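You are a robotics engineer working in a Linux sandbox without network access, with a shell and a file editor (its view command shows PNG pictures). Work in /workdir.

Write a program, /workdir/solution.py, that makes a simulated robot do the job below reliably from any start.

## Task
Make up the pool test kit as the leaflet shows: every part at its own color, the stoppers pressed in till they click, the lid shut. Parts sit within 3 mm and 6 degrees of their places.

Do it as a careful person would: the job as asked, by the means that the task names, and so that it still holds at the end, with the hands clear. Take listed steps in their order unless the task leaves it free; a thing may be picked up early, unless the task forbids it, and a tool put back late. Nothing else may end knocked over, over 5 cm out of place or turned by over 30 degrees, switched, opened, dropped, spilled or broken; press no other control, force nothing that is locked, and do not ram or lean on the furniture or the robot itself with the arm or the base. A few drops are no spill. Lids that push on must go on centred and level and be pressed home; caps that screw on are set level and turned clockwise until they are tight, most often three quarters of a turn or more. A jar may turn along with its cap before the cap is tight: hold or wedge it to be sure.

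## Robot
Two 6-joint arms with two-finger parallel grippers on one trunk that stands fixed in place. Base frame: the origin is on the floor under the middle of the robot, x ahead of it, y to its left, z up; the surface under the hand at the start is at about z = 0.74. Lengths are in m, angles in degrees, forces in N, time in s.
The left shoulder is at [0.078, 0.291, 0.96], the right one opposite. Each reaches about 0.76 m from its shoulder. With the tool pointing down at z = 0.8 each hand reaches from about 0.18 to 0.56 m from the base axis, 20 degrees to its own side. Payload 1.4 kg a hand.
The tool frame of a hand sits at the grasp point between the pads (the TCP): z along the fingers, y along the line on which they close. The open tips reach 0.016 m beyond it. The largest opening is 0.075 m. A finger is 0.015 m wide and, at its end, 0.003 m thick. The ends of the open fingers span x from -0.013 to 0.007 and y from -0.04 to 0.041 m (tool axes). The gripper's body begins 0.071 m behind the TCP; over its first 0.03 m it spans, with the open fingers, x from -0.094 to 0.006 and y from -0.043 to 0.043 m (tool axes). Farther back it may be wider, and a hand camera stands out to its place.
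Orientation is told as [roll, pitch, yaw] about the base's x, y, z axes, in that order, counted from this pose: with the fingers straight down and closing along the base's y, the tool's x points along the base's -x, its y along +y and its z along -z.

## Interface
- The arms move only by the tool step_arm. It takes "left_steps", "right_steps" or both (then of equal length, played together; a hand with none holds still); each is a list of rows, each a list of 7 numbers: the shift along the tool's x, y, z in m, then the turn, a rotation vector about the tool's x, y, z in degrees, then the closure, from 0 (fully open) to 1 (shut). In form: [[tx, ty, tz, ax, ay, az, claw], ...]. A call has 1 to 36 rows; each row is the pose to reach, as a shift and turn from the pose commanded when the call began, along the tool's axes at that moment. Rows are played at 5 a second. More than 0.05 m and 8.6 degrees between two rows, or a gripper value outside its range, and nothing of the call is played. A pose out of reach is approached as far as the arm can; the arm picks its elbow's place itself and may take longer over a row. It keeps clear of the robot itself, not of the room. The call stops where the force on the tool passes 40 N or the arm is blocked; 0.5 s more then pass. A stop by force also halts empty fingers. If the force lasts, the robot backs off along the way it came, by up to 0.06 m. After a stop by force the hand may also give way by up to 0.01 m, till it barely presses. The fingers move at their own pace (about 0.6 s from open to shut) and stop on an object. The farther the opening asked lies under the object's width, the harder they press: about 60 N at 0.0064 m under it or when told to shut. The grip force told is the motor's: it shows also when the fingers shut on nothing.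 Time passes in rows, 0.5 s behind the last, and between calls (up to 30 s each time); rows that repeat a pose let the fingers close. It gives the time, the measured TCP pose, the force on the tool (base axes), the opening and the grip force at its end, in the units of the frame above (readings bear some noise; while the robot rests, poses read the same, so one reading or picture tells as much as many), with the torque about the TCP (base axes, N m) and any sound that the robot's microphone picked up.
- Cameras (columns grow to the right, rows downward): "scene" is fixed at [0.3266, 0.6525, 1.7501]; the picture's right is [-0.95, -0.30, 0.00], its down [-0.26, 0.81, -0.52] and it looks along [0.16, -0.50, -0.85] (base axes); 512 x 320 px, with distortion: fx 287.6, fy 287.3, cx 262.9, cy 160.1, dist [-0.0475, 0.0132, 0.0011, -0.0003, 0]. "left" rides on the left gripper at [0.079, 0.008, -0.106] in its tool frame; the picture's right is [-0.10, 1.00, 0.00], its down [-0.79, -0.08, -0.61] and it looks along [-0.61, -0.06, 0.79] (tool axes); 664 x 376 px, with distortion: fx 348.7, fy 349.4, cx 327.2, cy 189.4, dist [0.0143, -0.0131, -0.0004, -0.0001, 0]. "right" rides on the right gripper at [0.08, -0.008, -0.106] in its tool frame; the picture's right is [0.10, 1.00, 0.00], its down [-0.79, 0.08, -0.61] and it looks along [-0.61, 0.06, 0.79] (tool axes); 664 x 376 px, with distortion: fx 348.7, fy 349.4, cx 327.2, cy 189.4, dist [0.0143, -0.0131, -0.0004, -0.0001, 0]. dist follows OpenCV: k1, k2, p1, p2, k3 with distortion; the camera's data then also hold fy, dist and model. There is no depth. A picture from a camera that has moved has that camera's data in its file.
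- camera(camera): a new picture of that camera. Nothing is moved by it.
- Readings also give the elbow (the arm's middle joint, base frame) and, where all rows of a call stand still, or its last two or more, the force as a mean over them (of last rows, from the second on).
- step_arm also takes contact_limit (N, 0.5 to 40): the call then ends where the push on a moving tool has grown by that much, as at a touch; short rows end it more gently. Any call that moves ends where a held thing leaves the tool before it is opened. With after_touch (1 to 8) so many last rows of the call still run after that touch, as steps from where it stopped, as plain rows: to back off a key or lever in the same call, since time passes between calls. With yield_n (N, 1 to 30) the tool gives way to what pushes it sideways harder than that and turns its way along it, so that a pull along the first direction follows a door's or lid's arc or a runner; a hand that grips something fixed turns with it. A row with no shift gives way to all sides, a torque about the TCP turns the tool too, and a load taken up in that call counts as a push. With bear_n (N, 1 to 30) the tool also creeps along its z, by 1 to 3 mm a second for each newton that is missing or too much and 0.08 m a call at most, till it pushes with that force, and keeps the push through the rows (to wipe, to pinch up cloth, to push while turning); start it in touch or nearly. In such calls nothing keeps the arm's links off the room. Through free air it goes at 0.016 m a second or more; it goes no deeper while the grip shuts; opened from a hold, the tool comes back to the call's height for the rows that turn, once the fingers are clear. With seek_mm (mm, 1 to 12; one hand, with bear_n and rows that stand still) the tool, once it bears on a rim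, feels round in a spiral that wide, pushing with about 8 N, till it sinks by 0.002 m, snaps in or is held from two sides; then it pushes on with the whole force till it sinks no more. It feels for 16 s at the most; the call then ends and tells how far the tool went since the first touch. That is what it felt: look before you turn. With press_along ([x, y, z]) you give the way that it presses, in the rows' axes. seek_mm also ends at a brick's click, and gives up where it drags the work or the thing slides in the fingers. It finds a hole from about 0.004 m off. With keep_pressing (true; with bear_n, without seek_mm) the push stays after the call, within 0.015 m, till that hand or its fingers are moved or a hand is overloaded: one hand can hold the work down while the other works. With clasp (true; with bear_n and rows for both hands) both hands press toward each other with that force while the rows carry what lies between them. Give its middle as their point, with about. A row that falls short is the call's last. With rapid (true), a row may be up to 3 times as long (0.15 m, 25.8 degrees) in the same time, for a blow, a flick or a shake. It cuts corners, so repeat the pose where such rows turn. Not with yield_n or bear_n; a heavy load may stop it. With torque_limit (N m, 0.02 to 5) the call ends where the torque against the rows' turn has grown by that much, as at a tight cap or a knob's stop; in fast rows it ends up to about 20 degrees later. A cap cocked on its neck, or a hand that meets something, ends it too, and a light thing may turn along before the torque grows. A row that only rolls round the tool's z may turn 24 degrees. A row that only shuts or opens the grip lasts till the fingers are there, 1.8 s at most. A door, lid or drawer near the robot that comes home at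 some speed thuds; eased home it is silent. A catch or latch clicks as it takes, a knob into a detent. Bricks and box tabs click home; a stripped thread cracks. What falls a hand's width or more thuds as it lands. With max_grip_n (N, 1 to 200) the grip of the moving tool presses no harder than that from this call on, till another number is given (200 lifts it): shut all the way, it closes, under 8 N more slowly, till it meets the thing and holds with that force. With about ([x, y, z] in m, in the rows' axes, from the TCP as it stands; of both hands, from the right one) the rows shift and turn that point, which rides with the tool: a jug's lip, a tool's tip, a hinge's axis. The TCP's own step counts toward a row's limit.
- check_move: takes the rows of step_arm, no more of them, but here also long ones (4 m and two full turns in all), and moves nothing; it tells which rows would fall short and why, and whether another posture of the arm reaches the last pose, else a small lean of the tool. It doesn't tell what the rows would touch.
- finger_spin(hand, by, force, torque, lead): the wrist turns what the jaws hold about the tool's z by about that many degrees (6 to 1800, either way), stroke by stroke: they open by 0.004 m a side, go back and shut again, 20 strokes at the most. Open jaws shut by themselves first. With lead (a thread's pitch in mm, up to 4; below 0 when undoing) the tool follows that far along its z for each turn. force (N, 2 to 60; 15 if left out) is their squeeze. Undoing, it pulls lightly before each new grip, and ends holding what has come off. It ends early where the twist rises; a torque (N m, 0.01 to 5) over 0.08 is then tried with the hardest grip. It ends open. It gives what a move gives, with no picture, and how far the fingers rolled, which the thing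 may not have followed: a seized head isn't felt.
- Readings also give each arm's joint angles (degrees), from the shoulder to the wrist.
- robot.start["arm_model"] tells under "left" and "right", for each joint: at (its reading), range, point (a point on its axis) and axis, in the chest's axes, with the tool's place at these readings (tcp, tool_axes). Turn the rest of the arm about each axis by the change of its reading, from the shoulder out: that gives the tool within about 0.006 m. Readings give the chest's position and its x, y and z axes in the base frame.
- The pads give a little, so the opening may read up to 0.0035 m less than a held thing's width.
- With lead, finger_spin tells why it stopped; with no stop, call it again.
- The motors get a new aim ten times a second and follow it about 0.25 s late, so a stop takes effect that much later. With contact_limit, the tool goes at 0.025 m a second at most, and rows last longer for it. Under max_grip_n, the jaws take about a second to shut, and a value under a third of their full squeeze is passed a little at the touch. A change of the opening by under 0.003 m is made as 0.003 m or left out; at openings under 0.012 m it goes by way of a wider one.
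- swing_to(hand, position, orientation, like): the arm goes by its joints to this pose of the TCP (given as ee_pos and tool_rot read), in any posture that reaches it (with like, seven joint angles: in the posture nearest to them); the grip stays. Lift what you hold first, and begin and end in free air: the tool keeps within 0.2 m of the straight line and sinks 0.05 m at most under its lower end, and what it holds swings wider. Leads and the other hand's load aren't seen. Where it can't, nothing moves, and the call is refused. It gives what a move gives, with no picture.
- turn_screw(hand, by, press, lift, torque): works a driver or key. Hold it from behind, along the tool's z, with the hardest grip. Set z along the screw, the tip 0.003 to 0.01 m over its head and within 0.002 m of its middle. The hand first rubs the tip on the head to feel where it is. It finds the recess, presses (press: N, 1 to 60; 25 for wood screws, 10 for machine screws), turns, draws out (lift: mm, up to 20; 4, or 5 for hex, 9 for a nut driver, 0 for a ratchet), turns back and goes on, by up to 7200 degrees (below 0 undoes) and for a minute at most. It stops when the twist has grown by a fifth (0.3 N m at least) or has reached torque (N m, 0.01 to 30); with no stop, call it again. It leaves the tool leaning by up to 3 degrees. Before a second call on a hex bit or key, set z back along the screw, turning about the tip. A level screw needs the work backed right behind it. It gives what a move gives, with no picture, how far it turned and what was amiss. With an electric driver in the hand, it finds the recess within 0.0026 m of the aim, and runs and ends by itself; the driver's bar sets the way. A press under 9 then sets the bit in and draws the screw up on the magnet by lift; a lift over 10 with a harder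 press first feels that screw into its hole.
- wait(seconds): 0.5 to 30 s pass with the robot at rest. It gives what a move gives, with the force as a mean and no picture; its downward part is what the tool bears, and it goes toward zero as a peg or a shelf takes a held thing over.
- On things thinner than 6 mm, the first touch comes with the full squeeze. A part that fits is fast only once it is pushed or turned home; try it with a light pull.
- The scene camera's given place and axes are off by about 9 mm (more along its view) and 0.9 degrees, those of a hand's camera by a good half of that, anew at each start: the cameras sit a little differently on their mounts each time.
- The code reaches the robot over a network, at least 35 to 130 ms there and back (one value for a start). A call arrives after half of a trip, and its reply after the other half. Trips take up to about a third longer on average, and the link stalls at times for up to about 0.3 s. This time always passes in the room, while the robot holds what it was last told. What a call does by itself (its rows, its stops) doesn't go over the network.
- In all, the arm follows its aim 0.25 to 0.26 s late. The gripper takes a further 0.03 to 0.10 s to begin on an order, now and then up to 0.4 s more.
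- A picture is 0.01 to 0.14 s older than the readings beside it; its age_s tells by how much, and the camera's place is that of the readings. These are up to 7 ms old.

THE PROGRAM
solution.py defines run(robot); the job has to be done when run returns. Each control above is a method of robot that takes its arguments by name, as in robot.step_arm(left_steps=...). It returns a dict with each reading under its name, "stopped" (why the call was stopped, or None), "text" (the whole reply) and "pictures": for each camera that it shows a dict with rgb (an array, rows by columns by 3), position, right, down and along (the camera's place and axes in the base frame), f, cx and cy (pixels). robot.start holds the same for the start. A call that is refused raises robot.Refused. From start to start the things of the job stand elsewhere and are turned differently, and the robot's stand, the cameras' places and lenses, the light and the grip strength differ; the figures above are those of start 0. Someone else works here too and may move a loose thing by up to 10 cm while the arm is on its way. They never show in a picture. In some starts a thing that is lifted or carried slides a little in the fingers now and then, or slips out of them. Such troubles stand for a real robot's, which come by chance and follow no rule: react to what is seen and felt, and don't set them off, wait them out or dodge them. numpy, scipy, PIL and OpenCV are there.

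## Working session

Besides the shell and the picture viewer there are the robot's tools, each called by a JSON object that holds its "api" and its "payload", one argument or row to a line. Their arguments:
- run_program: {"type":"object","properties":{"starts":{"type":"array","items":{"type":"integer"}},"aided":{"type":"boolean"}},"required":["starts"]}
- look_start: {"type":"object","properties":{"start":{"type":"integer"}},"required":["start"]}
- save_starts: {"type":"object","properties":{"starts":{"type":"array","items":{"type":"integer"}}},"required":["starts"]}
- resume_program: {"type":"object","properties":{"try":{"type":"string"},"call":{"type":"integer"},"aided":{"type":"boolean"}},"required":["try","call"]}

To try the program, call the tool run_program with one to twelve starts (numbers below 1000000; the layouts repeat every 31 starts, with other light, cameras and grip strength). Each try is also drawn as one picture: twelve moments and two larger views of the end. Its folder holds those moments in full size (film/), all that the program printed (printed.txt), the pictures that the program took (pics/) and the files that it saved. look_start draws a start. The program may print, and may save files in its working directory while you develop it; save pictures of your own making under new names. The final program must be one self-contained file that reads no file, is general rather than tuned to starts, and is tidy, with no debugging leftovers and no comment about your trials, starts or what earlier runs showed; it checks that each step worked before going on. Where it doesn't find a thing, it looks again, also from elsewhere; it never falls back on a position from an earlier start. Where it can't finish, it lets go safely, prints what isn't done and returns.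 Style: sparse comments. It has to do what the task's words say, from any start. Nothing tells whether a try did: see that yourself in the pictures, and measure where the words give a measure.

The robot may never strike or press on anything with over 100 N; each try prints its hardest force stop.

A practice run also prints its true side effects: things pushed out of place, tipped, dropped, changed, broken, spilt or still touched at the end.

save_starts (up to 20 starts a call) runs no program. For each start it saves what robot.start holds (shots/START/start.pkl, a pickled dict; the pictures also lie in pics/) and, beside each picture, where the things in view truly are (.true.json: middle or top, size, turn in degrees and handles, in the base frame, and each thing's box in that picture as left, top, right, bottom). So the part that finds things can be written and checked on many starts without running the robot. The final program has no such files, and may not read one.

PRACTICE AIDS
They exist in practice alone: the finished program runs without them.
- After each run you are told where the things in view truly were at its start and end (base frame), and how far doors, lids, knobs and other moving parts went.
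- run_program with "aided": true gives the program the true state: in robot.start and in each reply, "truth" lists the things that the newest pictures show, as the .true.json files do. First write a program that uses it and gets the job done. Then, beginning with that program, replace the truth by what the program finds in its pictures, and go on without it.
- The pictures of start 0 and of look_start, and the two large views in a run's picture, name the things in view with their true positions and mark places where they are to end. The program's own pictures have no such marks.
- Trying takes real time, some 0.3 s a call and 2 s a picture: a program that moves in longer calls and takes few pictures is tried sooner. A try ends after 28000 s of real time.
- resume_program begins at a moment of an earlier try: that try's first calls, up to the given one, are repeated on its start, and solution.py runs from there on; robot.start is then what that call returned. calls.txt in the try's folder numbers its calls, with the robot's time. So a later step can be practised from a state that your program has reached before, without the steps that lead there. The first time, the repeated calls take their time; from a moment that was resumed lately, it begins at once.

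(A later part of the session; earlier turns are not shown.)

{"api": "run_program", "payload": {
  "starts": [0,3]
}}

```text
start 0: the program ran to its end; ended at 90 s after 56 calls; force stops 0; side effects: none; picture: runs/006_start0/film.png
truly, at the start (base frame, m): green reagent bottle middle [0.336, 0.347, 0.782], turned 141.0 degrees; red reagent bottle middle [0.437, 0.454, 0.782], turned -66.0 degrees; purple reagent bottle middle [0.326, 0.143, 0.782], turned 30.0 degrees; yellow reagent bottle middle [0.492, 0.375, 0.782], turned 167.0 degrees; black reagent bottle middle [0.593, 0.447, 0.782], turned -20.0 degrees; blue reagent bottle middle [0.448, 0.316, 0.782], turned 129.0 degrees; pink reagent bottle middle [0.429, 0.523, 0.782], turned 13.0 degrees; orange reagent bottle middle [0.607, 0.551, 0.782], turned -2.0 degrees; large brown reagent bottle middle [0.438, -0.341, 0.788], turned 107.0 degrees; large white reagent bottle middle [0.675, -0.304, 0.788], turned -121.0 degrees; twin comparator block middle [0.691, -0.116, 0.78], turned -106.0 degrees; red color slide middle [0.505, -0.119, 0.79], turned -114.0 degrees; yellow color slide middle [0.526, -0.074, 0.79], turned -114.0 degrees; sample tube middle [0.343, -0.269, 0.778], turned 119.0 degrees; stirrer middle [0.486, -0.166, 0.792], turned -114.0 degrees; red stopper middle [0.389, -0.051, 0.751], turned 92.0 degrees
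truly, at the end (base frame, m): green reagent bottle middle [0.336, 0.347, 0.782], turned 141.0 degrees; red reagent bottle middle [0.437, 0.454, 0.782], turned -66.0 degrees; yellow reagent bottle middle [0.492, 0.375, 0.782], turned 167.0 degrees; black reagent bottle middle [0.593, 0.447, 0.782], turned -20.0 degrees; blue reagent bottle middle [0.448, 0.316, 0.782], turned 129.0 degrees; pink reagent bottle middle [0.429, 0.523, 0.782], turned 13.0 degrees; orange reagent bottle middle [0.607, 0.551, 0.782], turned -2.0 degrees; large brown reagent bottle middle [0.438, -0.341, 0.788], turned 107.0 degrees; large white reagent bottle middle [0.675, -0.304, 0.788], turned -121.0 degrees; twin comparator block middle [0.691, -0.116, 0.78], turned -106.0 degrees; red color slide middle [0.505, -0.119, 0.79], turned -114.0 degrees; yellow color slide middle [0.526, -0.074, 0.79], turned -114.0 degrees; sample tube middle [0.343, -0.269, 0.778], turned 119.0 degrees; stirrer middle [0.486, -0.166, 0.792], turned -114.0 degrees; red stopper middle [0.389, -0.051, 0.751], turned 92.0 degrees; yellow stopper middle [0.405, -0.178, 0.751], turned 54.0 degrees
case [0.48722729 0.1214339 ] 0.3859384983571253 266 1.0
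skip left 0 0
left -50 10 0 (244, np.float64(1.0)); left -25 35 0.06 (269, np.float64(0.94)); left 0 20 0.03 (306, np.float64(1.0)); left 25 35 0.06 (301, np.float64(0.98)); left 50 10 0 (299, np.float64(1.0)); left 10 30 0 (307, np.float64(1.0)); left -10 5 0 (281, np.float64(1.0)); 
fingers 120 0.9836065573770492
skip right 0 0
skip right -50 10
skip right -25 35
right 0 20 0.03 (294, np.float64(1.0)); right 25 35 0.06 (236, np.float64(0.94)); skip right 50 10
right 10 30 0 (290, np.float64(0.97)); skip right -10 5

fingers 120 0.9836065573770492
cost 17.784893012580138 112 1.1237432956695557

start 3: the program ran to its end; ended at 103 s after 62 calls; force stops 0; side effects: none; picture: runs/006_start3/film.png
truly, at the start (base frame, m): green reagent bottle middle [0.256, 0.367, 0.782], turned -45.0 degrees; red reagent bottle middle [0.453, 0.33, 0.782], turned -100.0 degrees; purple reagent bottle middle [0.187, -0.06, 0.782], turned 56.0 degrees; yellow reagent bottle middle [0.557, 0.08, 0.782], turned -54.0 degrees; black reagent bottle middle [0.381, 0.314, 0.782], turned 24.0 degrees; pink reagent bottle middle [0.411, 0.231, 0.782], turned 59.0 degrees; orange reagent bottle middle [0.206, 0.056, 0.782], turned 1.0 degrees; large brown reagent bottle middle [0.569, -0.369, 0.788], turned -126.0 degrees; large white reagent bottle middle [0.484, -0.182, 0.788], turned -164.0 degrees; twin comparator block middle [0.194, -0.269, 0.78], turned -82.0 degrees; red color slide middle [0.346, -0.246, 0.79], turned -75.0 degrees; yellow color slide middle [0.333, -0.197, 0.79], turned -75.0 degrees; sample tube middle [0.552, -0.107, 0.778], turned 101.0 degrees; stirrer middle [0.36, -0.294, 0.792], turned -75.0 degrees; red stopper middle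 [0.251, -0.206, 0.751], turned -42.0 degrees; yellow stopper middle [0.214, -0.116, 0.751], turned 161.0 degrees
truly, at the end (base frame, m): green reagent bottle middle [0.256, 0.367, 0.782], turned -45.0 degrees; red reagent bottle middle [0.453, 0.33, 0.782], turned -100.0 degrees; purple reagent bottle middle [0.187, -0.06, 0.782], turned 56.0 degrees; yellow reagent bottle middle [0.557, 0.08, 0.782], turned -54.0 degrees; black reagent bottle middle [0.381, 0.314, 0.782], turned 24.0 degrees; blue reagent bottle middle [0.213, 0.199, 0.782], turned -82.0 degrees; pink reagent bottle middle [0.411, 0.231, 0.782], turned 59.0 degrees; orange reagent bottle middle [0.206, 0.056, 0.782], turned 1.0 degrees; large brown reagent bottle middle [0.569, -0.369, 0.788], turned -126.0 degrees; large white reagent bottle middle [0.484, -0.182, 0.788], turned -164.0 degrees; twin comparator block middle [0.194, -0.269, 0.78], turned -82.0 degrees; red color slide middle [0.346, -0.246, 0.79], turned -75.0 degrees; yellow color slide middle [0.333, -0.197, 0.79], turned -75.0 degrees; sample tube middle [0.552, -0.107, 0.778], turned 101.0 degrees; stirrer middle [0.36, -0.294, 0.792], turned -75.0 degrees; red stopper middle [0.251, -0.206, 0.751], turned -42.0 degrees
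case [0.35577808 0.0222273 ] -2.0772010631754902 220 0.995475113122172
left 0 0 0 (293, np.float64(1.0)); left -50 10 0 (221, np.float64(1.0)); left -25 35 0.06 (278, np.float64(0.98)); left 0 20 0.03 (293, np.float64(1.0)); skip left 25 35
left 50 10 0 (303, np.float64(1.0)); left 10 30 0.03 (301, np.float64(1.0)); left -10 5 0 (254, np.float64(1.0)); 
fingers 120 0.9836065573770492
skip right 0 0
right -50 10 0 (308, np.float64(1.0)); skip right -25 35
right 0 20 0.03 (266, np.float64(1.0)); right 25 35 0.06 (286, np.float64(0.98)); right 50 10 0 (207, np.float64(0.93)); right 10 30 0 (287, np.float64(0.99)); right -10 5 0 (264, np.float64(1.0)); 
fingers 120 0.9836065573770492
cost 49.56574765053762 130 1.6392555236816406
```

```bash
cd /workdir && ls -la . src dev tools runs && cat build.sh && wc -l src/* dev/*
```

```text
.:
total 80
drwxr-xr-x 10 agent agent  4096 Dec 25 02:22 .
drwxr-xr-x 22 root  root   4096 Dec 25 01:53 ..
-rwxr-xr-x  1 agent agent    86 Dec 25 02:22 build.sh
drwxr-xr-x  2 agent agent  4096 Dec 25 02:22 dev
drwxr-xr-x  2 agent agent  4096 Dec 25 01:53 pics
drwxr-xr-x  8 agent agent  4096 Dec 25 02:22 runs
drwxr-xr-x 22 agent agent  4096 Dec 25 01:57 shots
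-rw-r--r--  1 agent agent 30557 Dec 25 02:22 solution.py
drwxr-xr-x  2 agent agent  4096 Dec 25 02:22 src
drwxr-xr-x  3 agent agent  4096 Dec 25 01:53 start0
drwxr-xr-x  3 agent agent  4096 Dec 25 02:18 tools
drwxr-xr-x  2 agent agent  4096 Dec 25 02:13 v

dev:
total 12
drwxr-xr-x  2 agent agent 4096 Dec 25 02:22 .
drwxr-xr-x 10 agent agent 4096 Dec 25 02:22 ..
-rw-r--r--  1 agent agent 2379 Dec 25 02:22 collect.py

runs:
total 32
drwxr-xr-x  8 agent agent 4096 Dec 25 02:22 .
drwxr-xr-x 10 agent agent 4096 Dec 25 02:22 ..
drwxr-xr-x  3 agent agent 4096 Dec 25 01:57 002_start1
drwxr-xr-x  4 agent agent 4096 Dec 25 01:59 003_start0
drwxr-xr-x  4 agent agent 4096 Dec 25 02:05 004_start0
drwxr-xr-x  4 agent agent 4096 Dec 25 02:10 005_start0
drwxr-xr-x  4 agent agent 4096 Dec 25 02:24 006_start0
drwxr-xr-x  4 agent agent 4096 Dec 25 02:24 006_start3

src:
total 44
drwxr-xr-x  2 agent agent 4096 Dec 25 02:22 .
drwxr-xr-x 10 agent agent 4096 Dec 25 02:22 ..
-rw-r--r--  1 agent agent 7207 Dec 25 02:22 a_base.py
-rw-r--r--  1 agent agent 7627 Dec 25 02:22 b_vision.py
-rw-r--r--  1 agent agent 5450 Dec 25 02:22 c_case.py
-rw-r--r--  1 agent agent 7097 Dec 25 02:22 f_arm.py
-rw-r--r--  1 agent agent  797 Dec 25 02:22 g_survey.py

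tools:
total 80
drwxr-xr-x  3 agent agent 4096 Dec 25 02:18 .
drwxr-xr-x 10 agent agent 4096 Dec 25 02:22 ..
drwxr-xr-x  2 agent agent 4096 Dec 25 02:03 __pycache__
-rw-r--r--  1 agent agent 1038 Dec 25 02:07 armfit.py
-rw-r--r--  1 agent agent 1186 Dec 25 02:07 ba1.py
-rw-r--r--  1 agent agent 1490 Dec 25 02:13 cal0.py
-rw-r--r--  1 agent agent  820 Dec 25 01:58 geo.py
-rw-r--r--  1 agent agent 1778 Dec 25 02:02 kin.py
-rw-r--r--  1 agent agent  751 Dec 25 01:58 mont.py
-rw-r--r--  1 agent agent 5028 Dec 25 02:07 ringfit.py
-rw-r--r--  1 agent agent 1311 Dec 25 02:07 t1.py
-rw-r--r--  1 agent agent 1699 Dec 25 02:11 t2.py
-rw-r--r--  1 agent agent 1733 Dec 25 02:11 t3.py
-rw-r--r--  1 agent agent  375 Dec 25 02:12 t4.py
-rw-r--r--  1 agent agent 1540 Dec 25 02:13 t5.py
-rw-r--r--  1 agent agent 2276 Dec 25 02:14 t6.py
-rw-r--r--  1 agent agent 1034 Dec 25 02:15 t7.py
-rw-r--r--  1 agent agent  633 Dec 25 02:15 t8.py
-rw-r--r--  1 agent agent 1526 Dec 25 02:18 t9.py
#!/bin/bash
cd /workdir; cat src/*.py $1 > solution.py; python3 -c "import solution" 
  195 src/a_base.py
  162 src/b_vision.py
  111 src/c_case.py
  148 src/f_arm.py
   19 src/g_survey.py
   41 dev/collect.py
  676 total
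```

```bash
cd /workdir && cat src/a_base.py src/b_vision.py
```

```text
"""Makes up the pool test kit in the leaflet's order and shuts its lid.

Both arms first calibrate themselves on the case's colour rings. Each part is then found
with the hand cameras, measured in the fingers, felt into its place and checked there.
Lengths are in metres unless marked mm; the world frame is level, with the table at TABLE.
"""
import itertools

import cv2
import numpy as np
from scipy.optimize import least_squares
from scipy.spatial.transform import Rotation

MM = 0.001
TABLE = 0.74
UP = np.array([0.0, 0.0, 1.0])
rad = np.radians


class Trouble(Exception):
    """A step did not work out."""


# ---------------------------------------------------------------- poses

def pose(rotation=np.eye(3), position=(0, 0, 0)):
    matrix = np.eye(4)
    matrix[:3, :3] = rotation
    matrix[:3, 3] = position
    return matrix


def turn(vector):
    return cv2.Rodrigues(np.array(vector, float))[0]


def step(six):
    return pose(turn(six[3:]), six[:3])


def six_of(matrix):
    return np.r_[matrix[:3, 3], Rotation.from_matrix(matrix[:3, :3]).as_rotvec()]


def shift(x=0.0, y=0.0, z=0.0):
    return pose(position=(x, y, z))


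def standing(x, y, yaw=0.0, z=TABLE):
    return pose(turn([0, 0, yaw]), (x, y, z))


def inv(matrix):
    return np.linalg.inv(matrix)


def apply(matrix, points):
    return points @ np.swapaxes(matrix[..., :3, :3], -1, -2) + (
        matrix[:3, 3] if matrix.ndim == 2 else matrix[..., None, :3, 3])


def unit(vectors):
    return vectors / (np.linalg.norm(vectors, axis=-1, keepdims=True) + 1e-12)


def yaw_of(matrix):
    return np.arctan2(matrix[1, 0], matrix[0, 0])


def lean_of(matrix):
    return np.arccos(np.clip(matrix[2, 2], -1, 1))


def tool_axes(yaw, tilt, roll=0.0):
    """Fingers pointing down, then tilted forward, with the camera behind them."""
    return turn([0, 0, yaw]) @ turn([0, -tilt, 0]) @ turn([roll, 0, 0]) @ np.diag([-1.0, 1, -1])


# ---------------------------------------------------------------- arm kinematics

UPPER_ARM, FOREARM, FOREARM_RISE, WRIST, HAND, HAND_OFFSET = 0.264, 0.245, 0.06, 0.074, 0.1663, 0.044
JOINT_LOW = rad([-140, -88, -88, -88, -88, -118])
JOINT_HIGH = rad([140, 118, 85, 88, 88, 118])


def shoulder(side):
    return np.array([0.06, 0.3 * side, 0.96])


def forward(side, joints):
    """Tool poses, and the places of the shoulder, elbow and the two wrist joints."""
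    q = np.asarray(joints)[..., None]
    s, c = np.sin(q[..., 0, :]), np.cos(q[..., 0, :])
    out, across = np.concatenate([c, s, 0 * c], -1), np.concatenate([-s, c, 0 * c], -1)
    a2 = q[..., 1, :]
    a3 = a2 + q[..., 2, :]
    a4 = a3 + q[..., 3, :]

    def ahead(angle):
        return np.cos(angle) * out - np.sin(angle) * UP

    def above(angle):
        return np.sin(angle) * out + np.cos(angle) * UP

    root = shoulder(side) + 0.02 * out
    elbow = root + UPPER_ARM * above(a2)
    bend = elbow + FOREARM * ahead(a3) + FOREARM_RISE * above(a3)
    wrist = bend + WRIST * ahead(a4)
    s5, c5, s6, c6 = np.sin(q[..., 4, :]), np.cos(q[..., 4, :]), np.sin(q[..., 5, :]), np.cos(q[..., 5, :])
    z = c5 * ahead(a4) + s5 * across
    level = c5 * across - s5 * ahead(a4)
    x, y = s6 * level - c6 * above(a4), c6 * level + s6 * above(a4)
    tool = np.zeros(q.shape[:-2] + (4, 4))
    tool[..., :3, :] = np.stack([x, y, z, wrist + HAND * z + HAND_OFFSET * x], -1)
    tool[..., 3, 3] = 1
    return tool, np.stack([root, elbow, bend, wrist], -2)


def inverse(side, tool):
    """Joint angles for tool poses; NaN where there are none."""
    x, y, z = tool[..., :3, 0], tool[..., :3, 1], tool[..., :3, 2]
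    w = tool[..., :3, 3] - HAND * z - HAND_OFFSET * x - shoulder(side)
    q1 = np.arctan2(w[..., 1], w[..., 0])
    s, c = np.sin(q1), np.cos(q1)
    pitch = np.arctan2(-z[..., 2], z[..., 0] * c + z[..., 1] * s)
    q5 = np.arcsin(np.clip(z[..., 1] * c - z[..., 0] * s, -1, 1))
    r = np.hypot(w[..., 0], w[..., 1]) - 0.02 - WRIST * np.cos(pitch)
    v = w[..., 2] + WRIST * np.sin(pitch)
    span = np.hypot(r, v)
    cosine = (UPPER_ARM ** 2 + span ** 2 - FOREARM ** 2 - FOREARM_RISE ** 2) / (2 * UPPER_ARM * span)
    q2 = np.arctan2(r, v) - np.arccos(np.where(abs(cosine) < 0.995, cosine, np.nan))
    a3 = np.arctan2(UPPER_ARM * np.cos(q2) - v, r - UPPER_ARM * np.sin(q2)) + np.arctan2(FOREARM_RISE, FOREARM)
    above = np.stack([np.sin(pitch) * c, np.sin(pitch) * s, np.cos(pitch)], -1)
    q6 = np.arctan2((y * above).sum(-1), -(x * above).sum(-1))
    return np.stack([q1, q2, a3 - q2, pitch - a3, q5, q6], -1)


def joint_margin(joints):
    return np.nan_to_num(np.minimum(joints - JOINT_LOW, JOINT_HIGH - joints), nan=-1.0).min(-1)


def gravity_torques(side, joints):
    tool, places = forward(side, joints)
    root, elbow, bend, wrist = np.moveaxis(places, -2, 0)
    centres = [(1.47, (root + elbow) / 2), (0.98, (elbow + bend) / 2), (0.47, wrist),
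               (1.0, wrist + 0.06 * tool[..., :3, 2])]
    across = np.cross(UP, unit(root - shoulder(side)))
    axes = [across, across, across, np.cross(unit(wrist - bend), across)]
    torques = np.zeros(np.shape(joints))
    for k, (axis, place) in enumerate(zip(axes, (root, elbow, bend, wrist))):
        moment = sum(mass * (centre - place) for mass, centre in centres[k:])
        torques[..., k + 1] = (np.cross(moment, -9.81 * UP) * axis).sum(-1)
    return torques


# ---------------------------------------------------------------- the hand's shape

# Cuts through a finger, in mm: height along the tool's z, far edge in x, thickness.
FINGER = np.array([[15.5, -6, 2.5], [0, -19, 5], [-11, -27, 7], [-30, -40, 15], [-48, -56, 23],
                   [-55, -94, 24], [-62, -94, 24]]) * MM
FINGER_FRONT = 5.5 * MM
WIDEST = 0.075


def finger_cut(z):
    return np.interp(-z, -FINGER[:, 0], FINGER[:, 1]), np.interp(-z, -FINGER[:, 0], FINGER[:, 2])


def hand_pieces(gap):
    """The fingers and their rails as convex point sets in the tool frame."""
    pieces = []
    for sign in (1, -1):
        cuts = [[(x, sign * (gap / 2 + y), z) for x in (far, FINGER_FRONT) for y in (0, thick)]
                for z, far, thick in FINGER]
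        pieces += [np.array(a + b) for a, b in zip(cuts[:-2], cuts[1:])]
    half = max(0.05, gap / 2 + 0.025)
    return pieces + [np.array(list(itertools.product((-0.094, 0.007), (-half, half), (-0.061, -0.085))))]


def hand_spheres(gap):
    """The whole hand as rows of x, y, z and radius in the tool frame."""
    spheres = []
    for z in np.array([15, 9, 2, -6, -14, -23, -33, -44, -55]) * MM:
        far, thick = finger_cut(z)
        radius = thick / 2
        count = int((FINGER_FRONT - far) / max(1.4 * radius, 0.005)) + 1
        for x in np.linspace(far + radius, FINGER_FRONT - radius, count):
            spheres += [(x, sign * (gap / 2 + radius), z, radius) for sign in (1, -1)]
    half = max(0.046, gap / 2 + 0.025) - 0.012
    spheres += [(x, y, -0.073, 0.013) for x in np.linspace(-0.083, -0.005, 5) for y in np.linspace(-half, half, 6)]
    spheres += [(-HAND_OFFSET, 0, z, 0.031) for z in (-0.1, -0.125, -0.15)]
    spheres += [(x, 0, -0.113, 0.007) for x in np.linspace(0, 0.065, 6)]
    return np.array(spheres + [(-0.084, 0, -0.095, 0.018), (0.086, 0, -0.114, 0.02)])


# ---------------------------------------------------------------- pictures

def sample(image, pixels):
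    flat = np.clip(np.nan_to_num(pixels.reshape(1, -1, 2)), -9, 9999).astype(np.float32)
    parts = [cv2.remap(image, flat[:, i:i + 30000], None, cv2.INTER_LINEAR, borderMode=cv2.BORDER_REPLICATE)[0]
             for i in range(0, flat.shape[1], 30000)]
    return np.concatenate(parts or [np.zeros(0)]).reshape(pixels.shape[:-1] + image.shape[2:])


def log_colour(rgb):
    return np.log(np.asarray(rgb, np.float32) + 12)


class Picture:
    """A hand camera's picture; `camera` is its best known pose in the world."""

    def __init__(self, data, arm):
        self.rgb = np.asarray(data['rgb'], np.float32)
        self.log = log_colour(self.rgb)
        self.focal = np.array([data['f'], data.get('fy', data['f'])])
        self.centre = np.array([data['cx'], data['cy']])
        self.dist = np.array(data.get('dist', np.zeros(5)), float)
        self.size = np.array(self.rgb.shape[1::-1])
        self.arm, self.joints, self.gap = arm, arm.joints, arm.gap
        self.maps = {}
        self.locate()

    def locate(self):
        self.camera = self.arm.tool(self.joints) @ self.arm.lens
        self.hand = np.zeros(self.rgb.shape[:2], np.uint8)
        self.paint(self.hand, hand_pieces(self.gap), self.tool, 4)

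    @property
    def tool(self):
        return self.camera @ inv(self.arm.lens)

    @property
    def eye(self):
        return self.camera[:3, 3]

    def project(self, points, camera=None):
        camera = self.camera if camera is None else camera
        local = (points - camera[:3, 3]) @ camera[:3, :3]
        flat = local[..., :2] / np.maximum(local[..., 2:], 0.005)
        r2 = np.minimum((flat ** 2).sum(-1, keepdims=True), 1.6)
        pixels = flat * (1 + self.dist[0] * r2 + self.dist[1] * r2 ** 2) * self.focal + self.centre
        return np.where(local[..., 2:] > 0, pixels, -999.0)

    def on_plane(self, pixels, height):
        flat = (np.asarray(pixels, float) - self.centre) / self.focal
        r2 = (flat ** 2).sum(-1, keepdims=True)
        flat = flat / (1 + self.dist[0] * r2 + self.dist[1] * r2 ** 2)
        rays = np.concatenate([flat, np.ones_like(r2)], -1) @ self.camera[:3, :3].T
        return self.eye + rays * (height - self.eye[2]) / np.minimum(rays[..., 2:], -1e-3)

    def paint(self, mask, pieces, frame, grow):
        for piece in pieces:
            points = apply(frame, piece)
            points = points[(points - self.eye) @ self.camera[:3, 2] > 0.01]
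            if len(points) > 2:
                hull = cv2.convexHull(self.project(points).round().astype(np.int32))
                cv2.fillConvexPoly(mask, hull, 255)
                if grow:
                    cv2.polylines(mask, [hull], True, 255, 2 * grow)

    def shows(self, pixels, hidden=None):
        inside = ((pixels > 2) & (pixels < self.size - 3)).all(-1)
        return inside & (sample(self.hand if hidden is None else hidden, pixels) < 1)


class Outline:
    """Points on a thing's edges, each with the edge's direction, the way out across it, and its kind."""

    def __init__(self):
        self.rows = []

    def add(self, points, along, outward, kind):
        points = np.atleast_2d(points)
        columns = [np.broadcast_to(np.asarray(c, float), (len(points), 3)) for c in (points, along, outward, kind)]
        self.rows.append(np.stack(columns, 1))

    def line(self, start, end, outward, kind, spacing=0.004):
        start, end = np.array(start, float), np.array(end, float)
        count = max(2, int(np.linalg.norm(end - start) / spacing))
        self.add(start + (np.arange(count)[:, None] + 0.5) / count * (end - start), unit(end - start), outward, kind)

    def circle(self, centre, radius, kind, count=28):
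        angles = np.linspace(0, 2 * np.pi, count, endpoint=False)
        out = np.c_[np.cos(angles), np.sin(angles), 0 * angles]
        self.add(np.array(centre) + radius * out, np.cross(UP, out), out, kind)

    def array(self):
        return np.concatenate(self.rows) if self.rows else np.zeros((0, 4, 3))


def find_edges(picture, frame, outline, reach, hidden, judge):
    """Searches across each edge point; `judge` rates the colour steps met on the way."""
    points = apply(frame, outline[:, 0])
    pixels = picture.project(points)
    along = picture.project(points + 1e-4 * outline[:, 1] @ frame[:3, :3].T) - pixels
    out = picture.project(points + 1e-3 * outline[:, 2] @ frame[:3, :3].T) - pixels
    normals = unit(along[:, ::-1] * [-1, 1])
    breadth = (normals * out).sum(1)
    normals *= np.sign(breadth)[:, None]
    usable = picture.shows(pixels, hidden) & (abs(breadth) > 0.25)
    outline, pixels, normals = outline[usable], pixels[usable], normals[usable]
    if not usable.any():
        return outline, pixels, normals, 0
    offsets = np.arange(-reach - 3, reach + 3.01, 0.25)
    track = pixels[:, None] + normals[:, None] * offsets[:, None]
    logs, colours = sample(picture.log, track), sample(picture.rgb, track)
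    centres = np.arange(12, len(offsets) - 12)
    rating = judge(logs, centres, outline[:, 3])
    best = (rating * np.exp(-0.5 * (offsets[centres] / reach) ** 2)).argmax(1)
    rows = np.arange(len(best))[:, None]
    at = centres[best][:, None]
    window = at + np.arange(-5, 6)
    contrast = unit(colours[rows, at + 4] - colours[rows, at - 4])
    slope = ((colours[rows, window + 2] - colours[rows, window - 2]) * contrast).sum(2)
    slope = np.maximum(slope - 0.5 * slope.max(1, keepdims=True), 0) + 1e-6
    found = (slope * offsets[window]).sum(1) / slope.sum(1)
    good = rating[rows[:, 0], best] > 0.2
    return outline[good], (pixels + normals * found[:, None])[good], normals[good], usable.sum()


def known_step(logs, centres, steps):
    """Rates steps against the change of log colour that each edge should show."""
    axis = steps - 0.6 * steps.mean(1, keepdims=True)
    axis = axis / (axis * steps).sum(1, keepdims=True)
    level = (logs * axis[:, None]).sum(2)
    return np.minimum(level[:, centres + 3] - level[:, centres - 3], 1.5)


class Fit:
    """A thing's pose from its edges, held near a prior pose by `spread` (six sigmas or a covariance)."""

    def __init__(self, picture, prior, spread, outline_at, judge, hidden=None, reaches=(5, 3, 2, 1.5), start=None):
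        spread = np.asarray(spread, float)
        weight = np.diag(spread ** -2) if spread.ndim == 1 else inv(spread)
        self.pose = prior if start is None else start
        for reach in reaches:
            edges, pixels, normals, self.tried = find_edges(
                picture, self.pose, outline_at(self.pose), reach, hidden, judge)
            scale = max(0.45, reach / 3)

            def misses(frame):
                return ((picture.project(apply(frame, edges[:, 0])) - pixels) * normals).sum(1)

            for _ in range(4):
                miss = misses(self.pose)
                slopes = np.stack([(misses(self.pose @ step(d)) - miss) / 1e-5 for d in np.eye(6) * 1e-5], 1)
                trust = 1 / (1 + (miss / scale) ** 2) / (2 * scale) ** 2
                self.information = slopes.T @ (slopes * trust[:, None])
                drift = six_of(inv(prior) @ self.pose)
                self.pose = self.pose @ step(-np.linalg.solve(
                    self.information + weight, slopes.T @ (trust * miss) + weight @ drift))
        self.edges, self.pixels, self.miss = edges, pixels, misses(self.pose)
        self.hits = int((abs(self.miss) < 0.9).sum())
        self.share = self.hits / max(self.tried, 1)
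        self.covariance = inv(self.information + weight)
```

```bash
cd /workdir && cat src/c_case.py src/f_arm.py src/g_survey.py dev/collect.py
```

```text
# ---------------------------------------------------------------- the case
# Its frame lies on the table under its middle, x toward the hinge.

PLATE, FLOOR, RIM, POCKET_TOP = 0.029, 0.004, 0.0455, 0.023
CASE_HALF = np.array([0.0825, 0.145])
POCKET = np.array([-0.053, 0.0])
HINGE = np.array([0.085, 0.0, 0.046])
LID_LENGTH, LID_DEPTH, LID_OPEN = 0.167, 0.068, rad(110)
PLATE_RGB, CASE_RGB = (212, 217, 230), (45, 70, 140)
# Each well's x, y and its ring's outer radius in mm, and the ring's colour beside PLATE_RGB.
WELLS = {
    'grey': (0, -116, 10.3, (146, 153, 167)), 'teal': (0, -66, 18.65, (82, 161, 173)),
    'purple': (2, -20, 19.35, (132, 98, 187)), 'blue': (2, 26, 19.35, (84, 125, 219)),
    'green': (2, 72, 19.35, (92, 175, 126)), 'pink': (2, 118, 19.35, (245, 160, 202)),
    'white': (51, -116, 24.35, (235, 235, 240)), 'brown': (51, -66, 24.35, (135, 105, 98)),
    'yellow': (54, -20, 19.35, (240, 210, 100)), 'black': (54, 26, 19.35, (80, 80, 88)),
    'orange': (54, 72, 19.35, (235, 147, 103)), 'red': (54, 118, 19.35, (205, 92, 100))}


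def well_centre(name, z=PLATE):
    return np.array([WELLS[name][0] * MM, WELLS[name][1] * MM, z])


def make_case_outline():
    outline = Outline()
    for name, (_, _, radius, rgb) in WELLS.items():
        if name != 'white':
            outline.circle(well_centre(name), radius * MM, log_colour(PLATE_RGB) - log_colour(rgb))
    return outline.array()


CASE_OUTLINE = make_case_outline()


def over_rim(eye, points):
    """Which points in the case can be seen through its opening (all in the case's frame)."""
    share = np.maximum(RIM - points[:, 2], 0) / np.maximum(eye[2] - points[:, 2], 1e-3)
    crossing = points[:, :2] + (eye[:2] - points[:, :2]) * share[:, None]
    return (share == 0) | (abs(crossing) < CASE_HALF - 0.005).all(1)


def fit_case(picture, prior, spread, hidden=None, reaches=(5, 3, 2, 1.5), start=None):
    def outline_at(frame):
        return CASE_OUTLINE[over_rim(apply(inv(frame), picture.eye), CASE_OUTLINE[:, 0])]
    return Fit(picture, prior, spread, outline_at, known_step, hidden, reaches, start)


def annulus(inner, outer, cell):
    size = int(outer / cell) + 2
    radius = np.hypot(*np.mgrid[-size:size + 1, -size:size + 1]) * cell
    kernel = np.clip((radius - inner) / cell + 0.5, 0, 1) * np.clip((outer - radius) / cell + 0.5, 0, 1)
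    return (kernel / kernel.sum()).astype(np.float32)


def ring_candidates(picture, cell=0.002):
    """Places on the plate's plane that look like a coloured ring: well, place (complex) and score."""
    xs, ys = np.arange(0.15, 0.8, cell), np.arange(-0.4, 0.5, cell)
    pixels = picture.project(np.stack(np.broadcast_arrays(xs[:, None], ys[None], TABLE + PLATE), -1))
    seen = ((pixels > 0) & (pixels < picture.size)).all(-1)
    flat = sample(picture.log, pixels) * seen[..., None]
    scores = dict.fromkeys(('teal', 'purple', 'blue', 'green', 'pink', 'yellow', 'orange', 'red'), 0)
    for scale in (0.88, 1, 1.13):
        hole, ring, around = (cv2.filter2D(flat, -1, annulus(a * scale * MM, b * scale * MM, cell))
                              for a, b in ((-9, 11), (14.5, 18), (20.5, 24)))
        tint = ring - around - (ring - around).mean(2, keepdims=True)
        dark = np.clip((around - hole).mean(2) / 0.7, 0, 1) * seen
        strength = (tint ** 2).sum(2)
        for name in scores:
            wanted = log_colour(WELLS[name][3]) - log_colour(PLATE_RGB)
            wanted -= wanted.mean()
            match = tint @ unit(wanted)
            match = (match - np.sqrt(np.maximum(strength - match ** 2, 0))) / np.linalg.norm(wanted)
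            scores[name] = np.maximum(scores[name], np.minimum(match, 1) * dark).astype(np.float32)
    found = []
    for name, score in scores.items():
        for _ in range(4):
            i, j = np.unravel_index(score.argmax(), score.shape)
            if score[i, j] > 0.15:
                found.append((name, xs[i] + 1j * ys[j], score[i, j]))
            cv2.circle(score, (int(j), int(i)), 11, 0, -1)
    return found


def find_case(picture, hidden=None):
    """Looks for the case anywhere in the picture; gives a Fit or None."""
    found = ring_candidates(picture)
    if len(found) < 4:
        return None
    wells = np.array([well_centre(name) for name, _, _ in found])
    model = wells @ [1, 1j, 0]
    seen, score = np.array([f[1] for f in found]), np.array([f[2] for f in found])
    best, chosen = 0, np.zeros(0)
    for a, b in itertools.combinations(range(len(found)), 2):
        factor = (seen[a] - seen[b]) / (model[a] - model[b] or 1e-9)
        if 0.75 < abs(factor) < 1.3 and abs(np.angle(factor)) < 1.2:
            miss = abs(seen[a] + factor * (model - model[a]) - seen)
            total = (score * (1 - miss / 0.018))[miss < 0.009].sum()
            if total > best:
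                best, chosen = total, miss < 0.009
    if chosen.sum() < 4:
        return None
    factor, origin = np.polyfit(model[chosen], seen[chosen], 1)
    guess = standing(origin.real, origin.imag, np.angle(factor))
    pixels = picture.project(np.c_[seen.real, seen.imag, 0 * score + TABLE + PLATE][chosen])
    spread = np.r_[[0.03] * 3, [0.08] * 3]
    change = least_squares(lambda v: np.r_[
        (picture.project(apply(guess @ step(v), wells[chosen])) - pixels).ravel(), v / spread], np.zeros(6)).x
    fit = fit_case(picture, guess @ step(change), spread, hidden)
    return fit if fit.hits > 70 and fit.share > 0.55 else None


# ---------------------------------------------------------------- the arms

# The error model's terms and how large they may be: the stand's height and lean and the joints' sag,
# shared by both arms; then for each arm its joints' zeros, its camera's mount and its own mount.
SAG = rad([0.03, 0.08, 0.37, 1.15])
SHARED_SPREAD = np.r_[0.01, rad([1, 1, 0.03, 0.1, 0.15, 0.3])]
ARM_SPREAD = np.r_[[rad(2)] * 6, [0.006] * 3, [rad(0.6)] * 3, [0.001] * 3, [rad(0.1)] * 3]
JOINT_PLAY = rad([0.12, 0.04, 0.04, 0.05, 0.08, 0.08])


class Arm:
    def __init__(self, robot, name):
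        self.robot, self.name = robot, name
        self.side = 1 if name == 'left' else -1
        self.read(robot.start)
        data = robot.start['pictures'][name]
        axes = Rotation.from_matrix(np.c_[data['right'], data['down'], data['along']]).as_matrix()
        self.given_lens = inv(forward(self.side, self.joints)[0]) @ pose(axes, data['position'])
        self.set_errors(np.zeros(len(SHARED_SPREAD)), np.zeros(len(ARM_SPREAD)))
        self.claw = 1 - self.gap / WIDEST
        self.white = np.ones(3)

    def set_errors(self, shared, own):
        chest, mount = shift(z=0.96), shift(*shoulder(self.side))
        self.base = chest @ step([0, 0, *shared[:3], 0]) @ inv(chest) @ mount @ step(own[12:]) @ inv(mount)
        self.sag = np.r_[0, SAG + shared[3:], 0]
        self.zeros = own[:6]
        self.lens = self.given_lens @ step(own[6:12])

    def read(self, reply):
        def value(key):
            return np.array(reply[f'{self.name}_{key}'], float)
        a = value('joint angles')
        told = rad([-self.side * a[0], a[1], a[3] - 90, a[4], self.side * (a[5] - 90), -self.side * a[6]])
        roll, pitch, yaw = rad(value('tool_rot'))
        solved = inverse(self.side, pose(tool_axes(yaw, -pitch, roll), value('ee_pos')))
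        self.joints = (told + solved) / 2 if np.all(abs(solved - told) < rad(0.5)) else told
        self.gap, self.grip, self.force = float(value('finger_gap')), float(value('grip_force')), value('contact_force')
        self.reply = reply

    def true_joints(self, joints):
        return joints + self.zeros + self.sag * gravity_torques(self.side, joints)

    def tool(self, joints=None):
        """Where the tool truly is at these readings."""
        return self.base @ forward(self.side, self.true_joints(self.joints if joints is None else joints))[0]

    def joints_for(self, tool):
        joints = inverse(self.side, inv(self.base) @ tool) - self.zeros
        return joints - self.sag * gravity_torques(self.side, joints)

    def play(self, path, **options):
        """Runs through joint readings, as rows counted from where the arm now is."""
        for first in range(0, len(path), 36):
            origin = inv(forward(self.side, self.joints)[0])
            rows = [six_of(origin @ tool) for tool in forward(self.side, np.array(path[first:first + 36]))[0]]
            rows = [[*map(float, row[:3]), *map(float, np.degrees(row[3:])), float(self.claw)] for row in rows]
            self.read(self.robot.step_arm(**{f'{self.name}_steps': rows}, **options))
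            if self.reply['stopped']:
                break
        return self.reply['stopped']

    def between(self, start, end, stride=0.04, swing=rad(7)):
        """Readings from start to end, the last steps shorter."""
        tools = forward(self.side, np.linspace(start, end, 9))[0]
        steps = [six_of(inv(a) @ b) for a, b in zip(tools, tools[1:])]
        count = 8 * max(max(np.linalg.norm(s[:3]) / stride, np.linalg.norm(s[3:]) / swing) for s in steps)
        if count <= 1:
            return [end]
        weights = np.r_[0.5, np.ones(int(np.ceil(count - 1))), 0.5]
        return list(start + (np.cumsum(weights) / weights.sum())[:, None] * (end - start))

    def follow(self, waypoints, **options):
        path, last = [], self.joints
        for joints in waypoints:
            path += self.between(last, joints) + [joints]
            last = joints
        return self.play(path, **options)

    def set_gap(self, gap, **options):
        self.claw = float(np.clip(1 - gap / WIDEST, 0, 1))
        self.play([self.joints] * 2, **options)

    def look(self):
        return Picture(self.robot.camera(camera=self.name)['pictures'][self.name], self)


def fit_fingers(pictures):
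    """The tool's pose as its own camera sees it, with the information on it."""
    blend = pictures[0]
    kept = blend.rgb, blend.log
    blend.rgb = np.percentile([p.rgb for p in pictures], 75, axis=0).astype(np.float32)
    blend.log = log_colour(blend.rgb)
    outline = Outline()
    for sign in (1, -1):
        corners = [(FINGER_FRONT, sign * (blend.gap / 2 + thick), z) for z, thick in FINGER_SIDE]
        for start, end in zip(corners, corners[1:]):
            outline.line(start, end, (0, sign, 0), (0.7, 0.7, 0.7), 0.001)
        outline.add((FINGER_FRONT, sign * (blend.gap / 2 + 0.001), FINGER_TIP), (0, 1, 0), UP, (0.7, 0.7, 0.7))
    fit = Fit(blend, blend.tool, ARM_SPREAD[6:12], lambda _: outline.array(), known_step,
              np.zeros_like(blend.hand), (30, 15, 7, 3, 2, 1.5))
    blend.rgb, blend.log = kept
    return inv(blend.camera) @ fit.pose, fit


FINGER_SIDE = np.array([[14, 2.6], [0, 5.0], [-11, 7.0], [-44, 21.0]]) * MM
FINGER_TIP = 0.016


def calibrate(arms, sightings, case, fingers):
    """Fits the arms' errors and the case's pose to (picture, camera in the case, information) sightings."""
    spread = np.r_[0.1, 0.1, 1, SHARED_SPREAD, ARM_SPREAD, ARM_SPREAD]
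    edge = 3 + len(SHARED_SPREAD)

    def use(x):
        for arm, own in zip(arms, x[edge:].reshape(2, -1)):
            arm.set_errors(x[3:edge], own)
        return standing(case[0, 3] + x[0], case[1, 3] + x[1], yaw_of(case) + x[2])

    whiten = []
    for picture, camera, information in sightings:
        seen = play_covariance(picture, case) + inv(information)
        whiten.append(inv(np.linalg.cholesky(seen)))

    def misses(x):
        frame, rows = use(x), [x / spread]
        for arm in arms:
            mine = [k for k, sighting in enumerate(sightings) if sighting[0].arm is arm]
            if mine:
                cameras = arm.tool(np.array([sightings[k][0].joints for k in mine])) @ arm.lens
                rows += [whiten[k] @ six_of(inv(frame) @ camera @ inv(sightings[k][1]))
                         for k, camera in zip(mine, cameras)]
            if arm in fingers:
                rows.append(six_of(arm.lens @ fingers[arm])[:3] / 0.0005)
        return np.concatenate(rows)

    result = least_squares(misses, np.zeros(len(spread)), x_scale=spread, loss='soft_l1', f_scale=2.5, max_nfev=25)
    return use(result.x), result


def play_covariance(picture, frame):
    """How the joints' play makes a thing at `frame` seem to move, in the thing's own axes."""
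    arm = picture.arm
    tools = arm.tool(picture.joints + np.r_[np.zeros((1, 6)), np.diag(JOINT_PLAY)])
    moves = np.array([six_of(inv(frame) @ tool @ inv(tools[0]) @ frame) for tool in tools[1:]])
    return moves.T @ moves + np.diag(np.r_[[0.0004] * 3, [rad(0.03)] * 3] ** 2)


# ---------------------------------------------------------------- getting to know the table

# Views of the plate: the tool's yaw beside the arm's own heading, its tilt and roll in degrees,
# and the camera's distance.
CALIBRATION_VIEWS = [(0, 0, 0, 0.34), (-50, 10, 12, 0.33), (-25, 35, -15, 0.3), (0, 20, 0, 0.27),
                     (25, 35, 15, 0.3), (50, 10, -12, 0.33), (10, 30, 0, 0.42), (-10, 5, 0, 0.28)]


def aimed_tool(arm, target, axes, distance, row=rad(12)):
    """The tool pose from which `target` shows above the fingers."""
    sight = arm.lens[:3, :3] @ [0, -np.sin(row), np.cos(row)]
    return pose(axes, target - axes @ (arm.lens[:3, 3] + distance * sight))


def bearing(arm, point):
    offset = point - shoulder(arm.side)
    return np.arctan2(offset[1], offset[0])


import pickle, time
def run(robot):
    arms=[Arm(robot,n) for n in ('left','right')]
    log=[]
    def look(arm,tag):
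        d=robot.camera(camera=arm.name)['pictures'][arm.name]
        log.append(dict(h=arm.name,tag=tag,r={k:v for k,v in arm.reply.items() if k!='pictures'},pic=d))
        return Picture(d,arm)
    def at(arm,r,head,z,yaw,tilt):
        head=rad(head)*arm.side;p=shoulder(arm.side)+r*np.array([np.cos(head),np.sin(head),0]);p[2]=z
        q=arm.joints_for(pose(tool_axes(head+rad(yaw)*arm.side,rad(tilt)),p))
        if joint_margin(q)<0: print('bad',r,head,z,np.degrees(q))
        return q
    for a in arms:
        a.claw=1;a.follow([at(a,.22,20,1.02,0,5)])
    case=None;pics=[]
    for a in arms:
        for v in ((.22,-35,1.02,0,3),(.22,-5,1.02,0,3),(.22,25,1.02,0,3),(.16,-10,1.0,-70,0),(.2,10,1.0,60,0),(.4,10,1.0,-50,15),(.42,0,.98,0,15),(.22,20,1.02,0,5)):
            a.follow([at(a,*v)]);p=look(a,'survey');pics.append(p)
            if case is None:
                f=find_case(p)
                if f: case=standing(*f.pose[:2,3],yaw_of(f.pose));print('case',case[:2,3],np.degrees(yaw_of(case)),f.hits,f.share)
    sight=[];fingers={}
    for a in arms:
        tgt=apply(case,np.array([.025,0,PLATE]));mine=[]
        for yaw,tilt,roll,d in CALIBRATION_VIEWS:
            for extra in (0,.03,.06,.1):
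                T=aimed_tool(a,tgt,tool_axes(bearing(a,tgt)*.7+rad(yaw),rad(tilt),rad(roll)),d+extra)
                q=a.joints_for(T);S=hand_spheres(0);W=apply(T,S[:,:3]);c=apply(inv(case),W)
                if joint_margin(q)>rad(3) and (W[:,2]-S[:,3]).min()>.87 and c[:,0].max()<.07 and ((W[:,0]>.19)|(W[:,2]>.95)).all(): break
            else:
                print('skip',a.name,yaw,tilt);continue
            st=a.follow([q]);p=look(a,'cal');mine.append(p)
            if st: print('stopped',st)
            f=find_case(p)
            if f: sight.append((p,inv(f.pose)@p.camera,f.information))
            print(a.name,yaw,tilt,extra,f and (f.hits,round(f.share,2)),end='; ')
        a.follow([at(a,.22,20,1.02,0,5)])
        fingers[a],f=fit_fingers(mine+[p for p in pics if p.arm is a]);print('\nfingers',f.hits,f.share)
    t=time.time();case,res=calibrate(arms,sight,case,fingers);print('cost',res.cost,len(res.fun),time.time()-t)
    pickle.dump(dict(log=log,start={k:v for k,v in robot.start.items()}),open('log.pkl','wb'))
```

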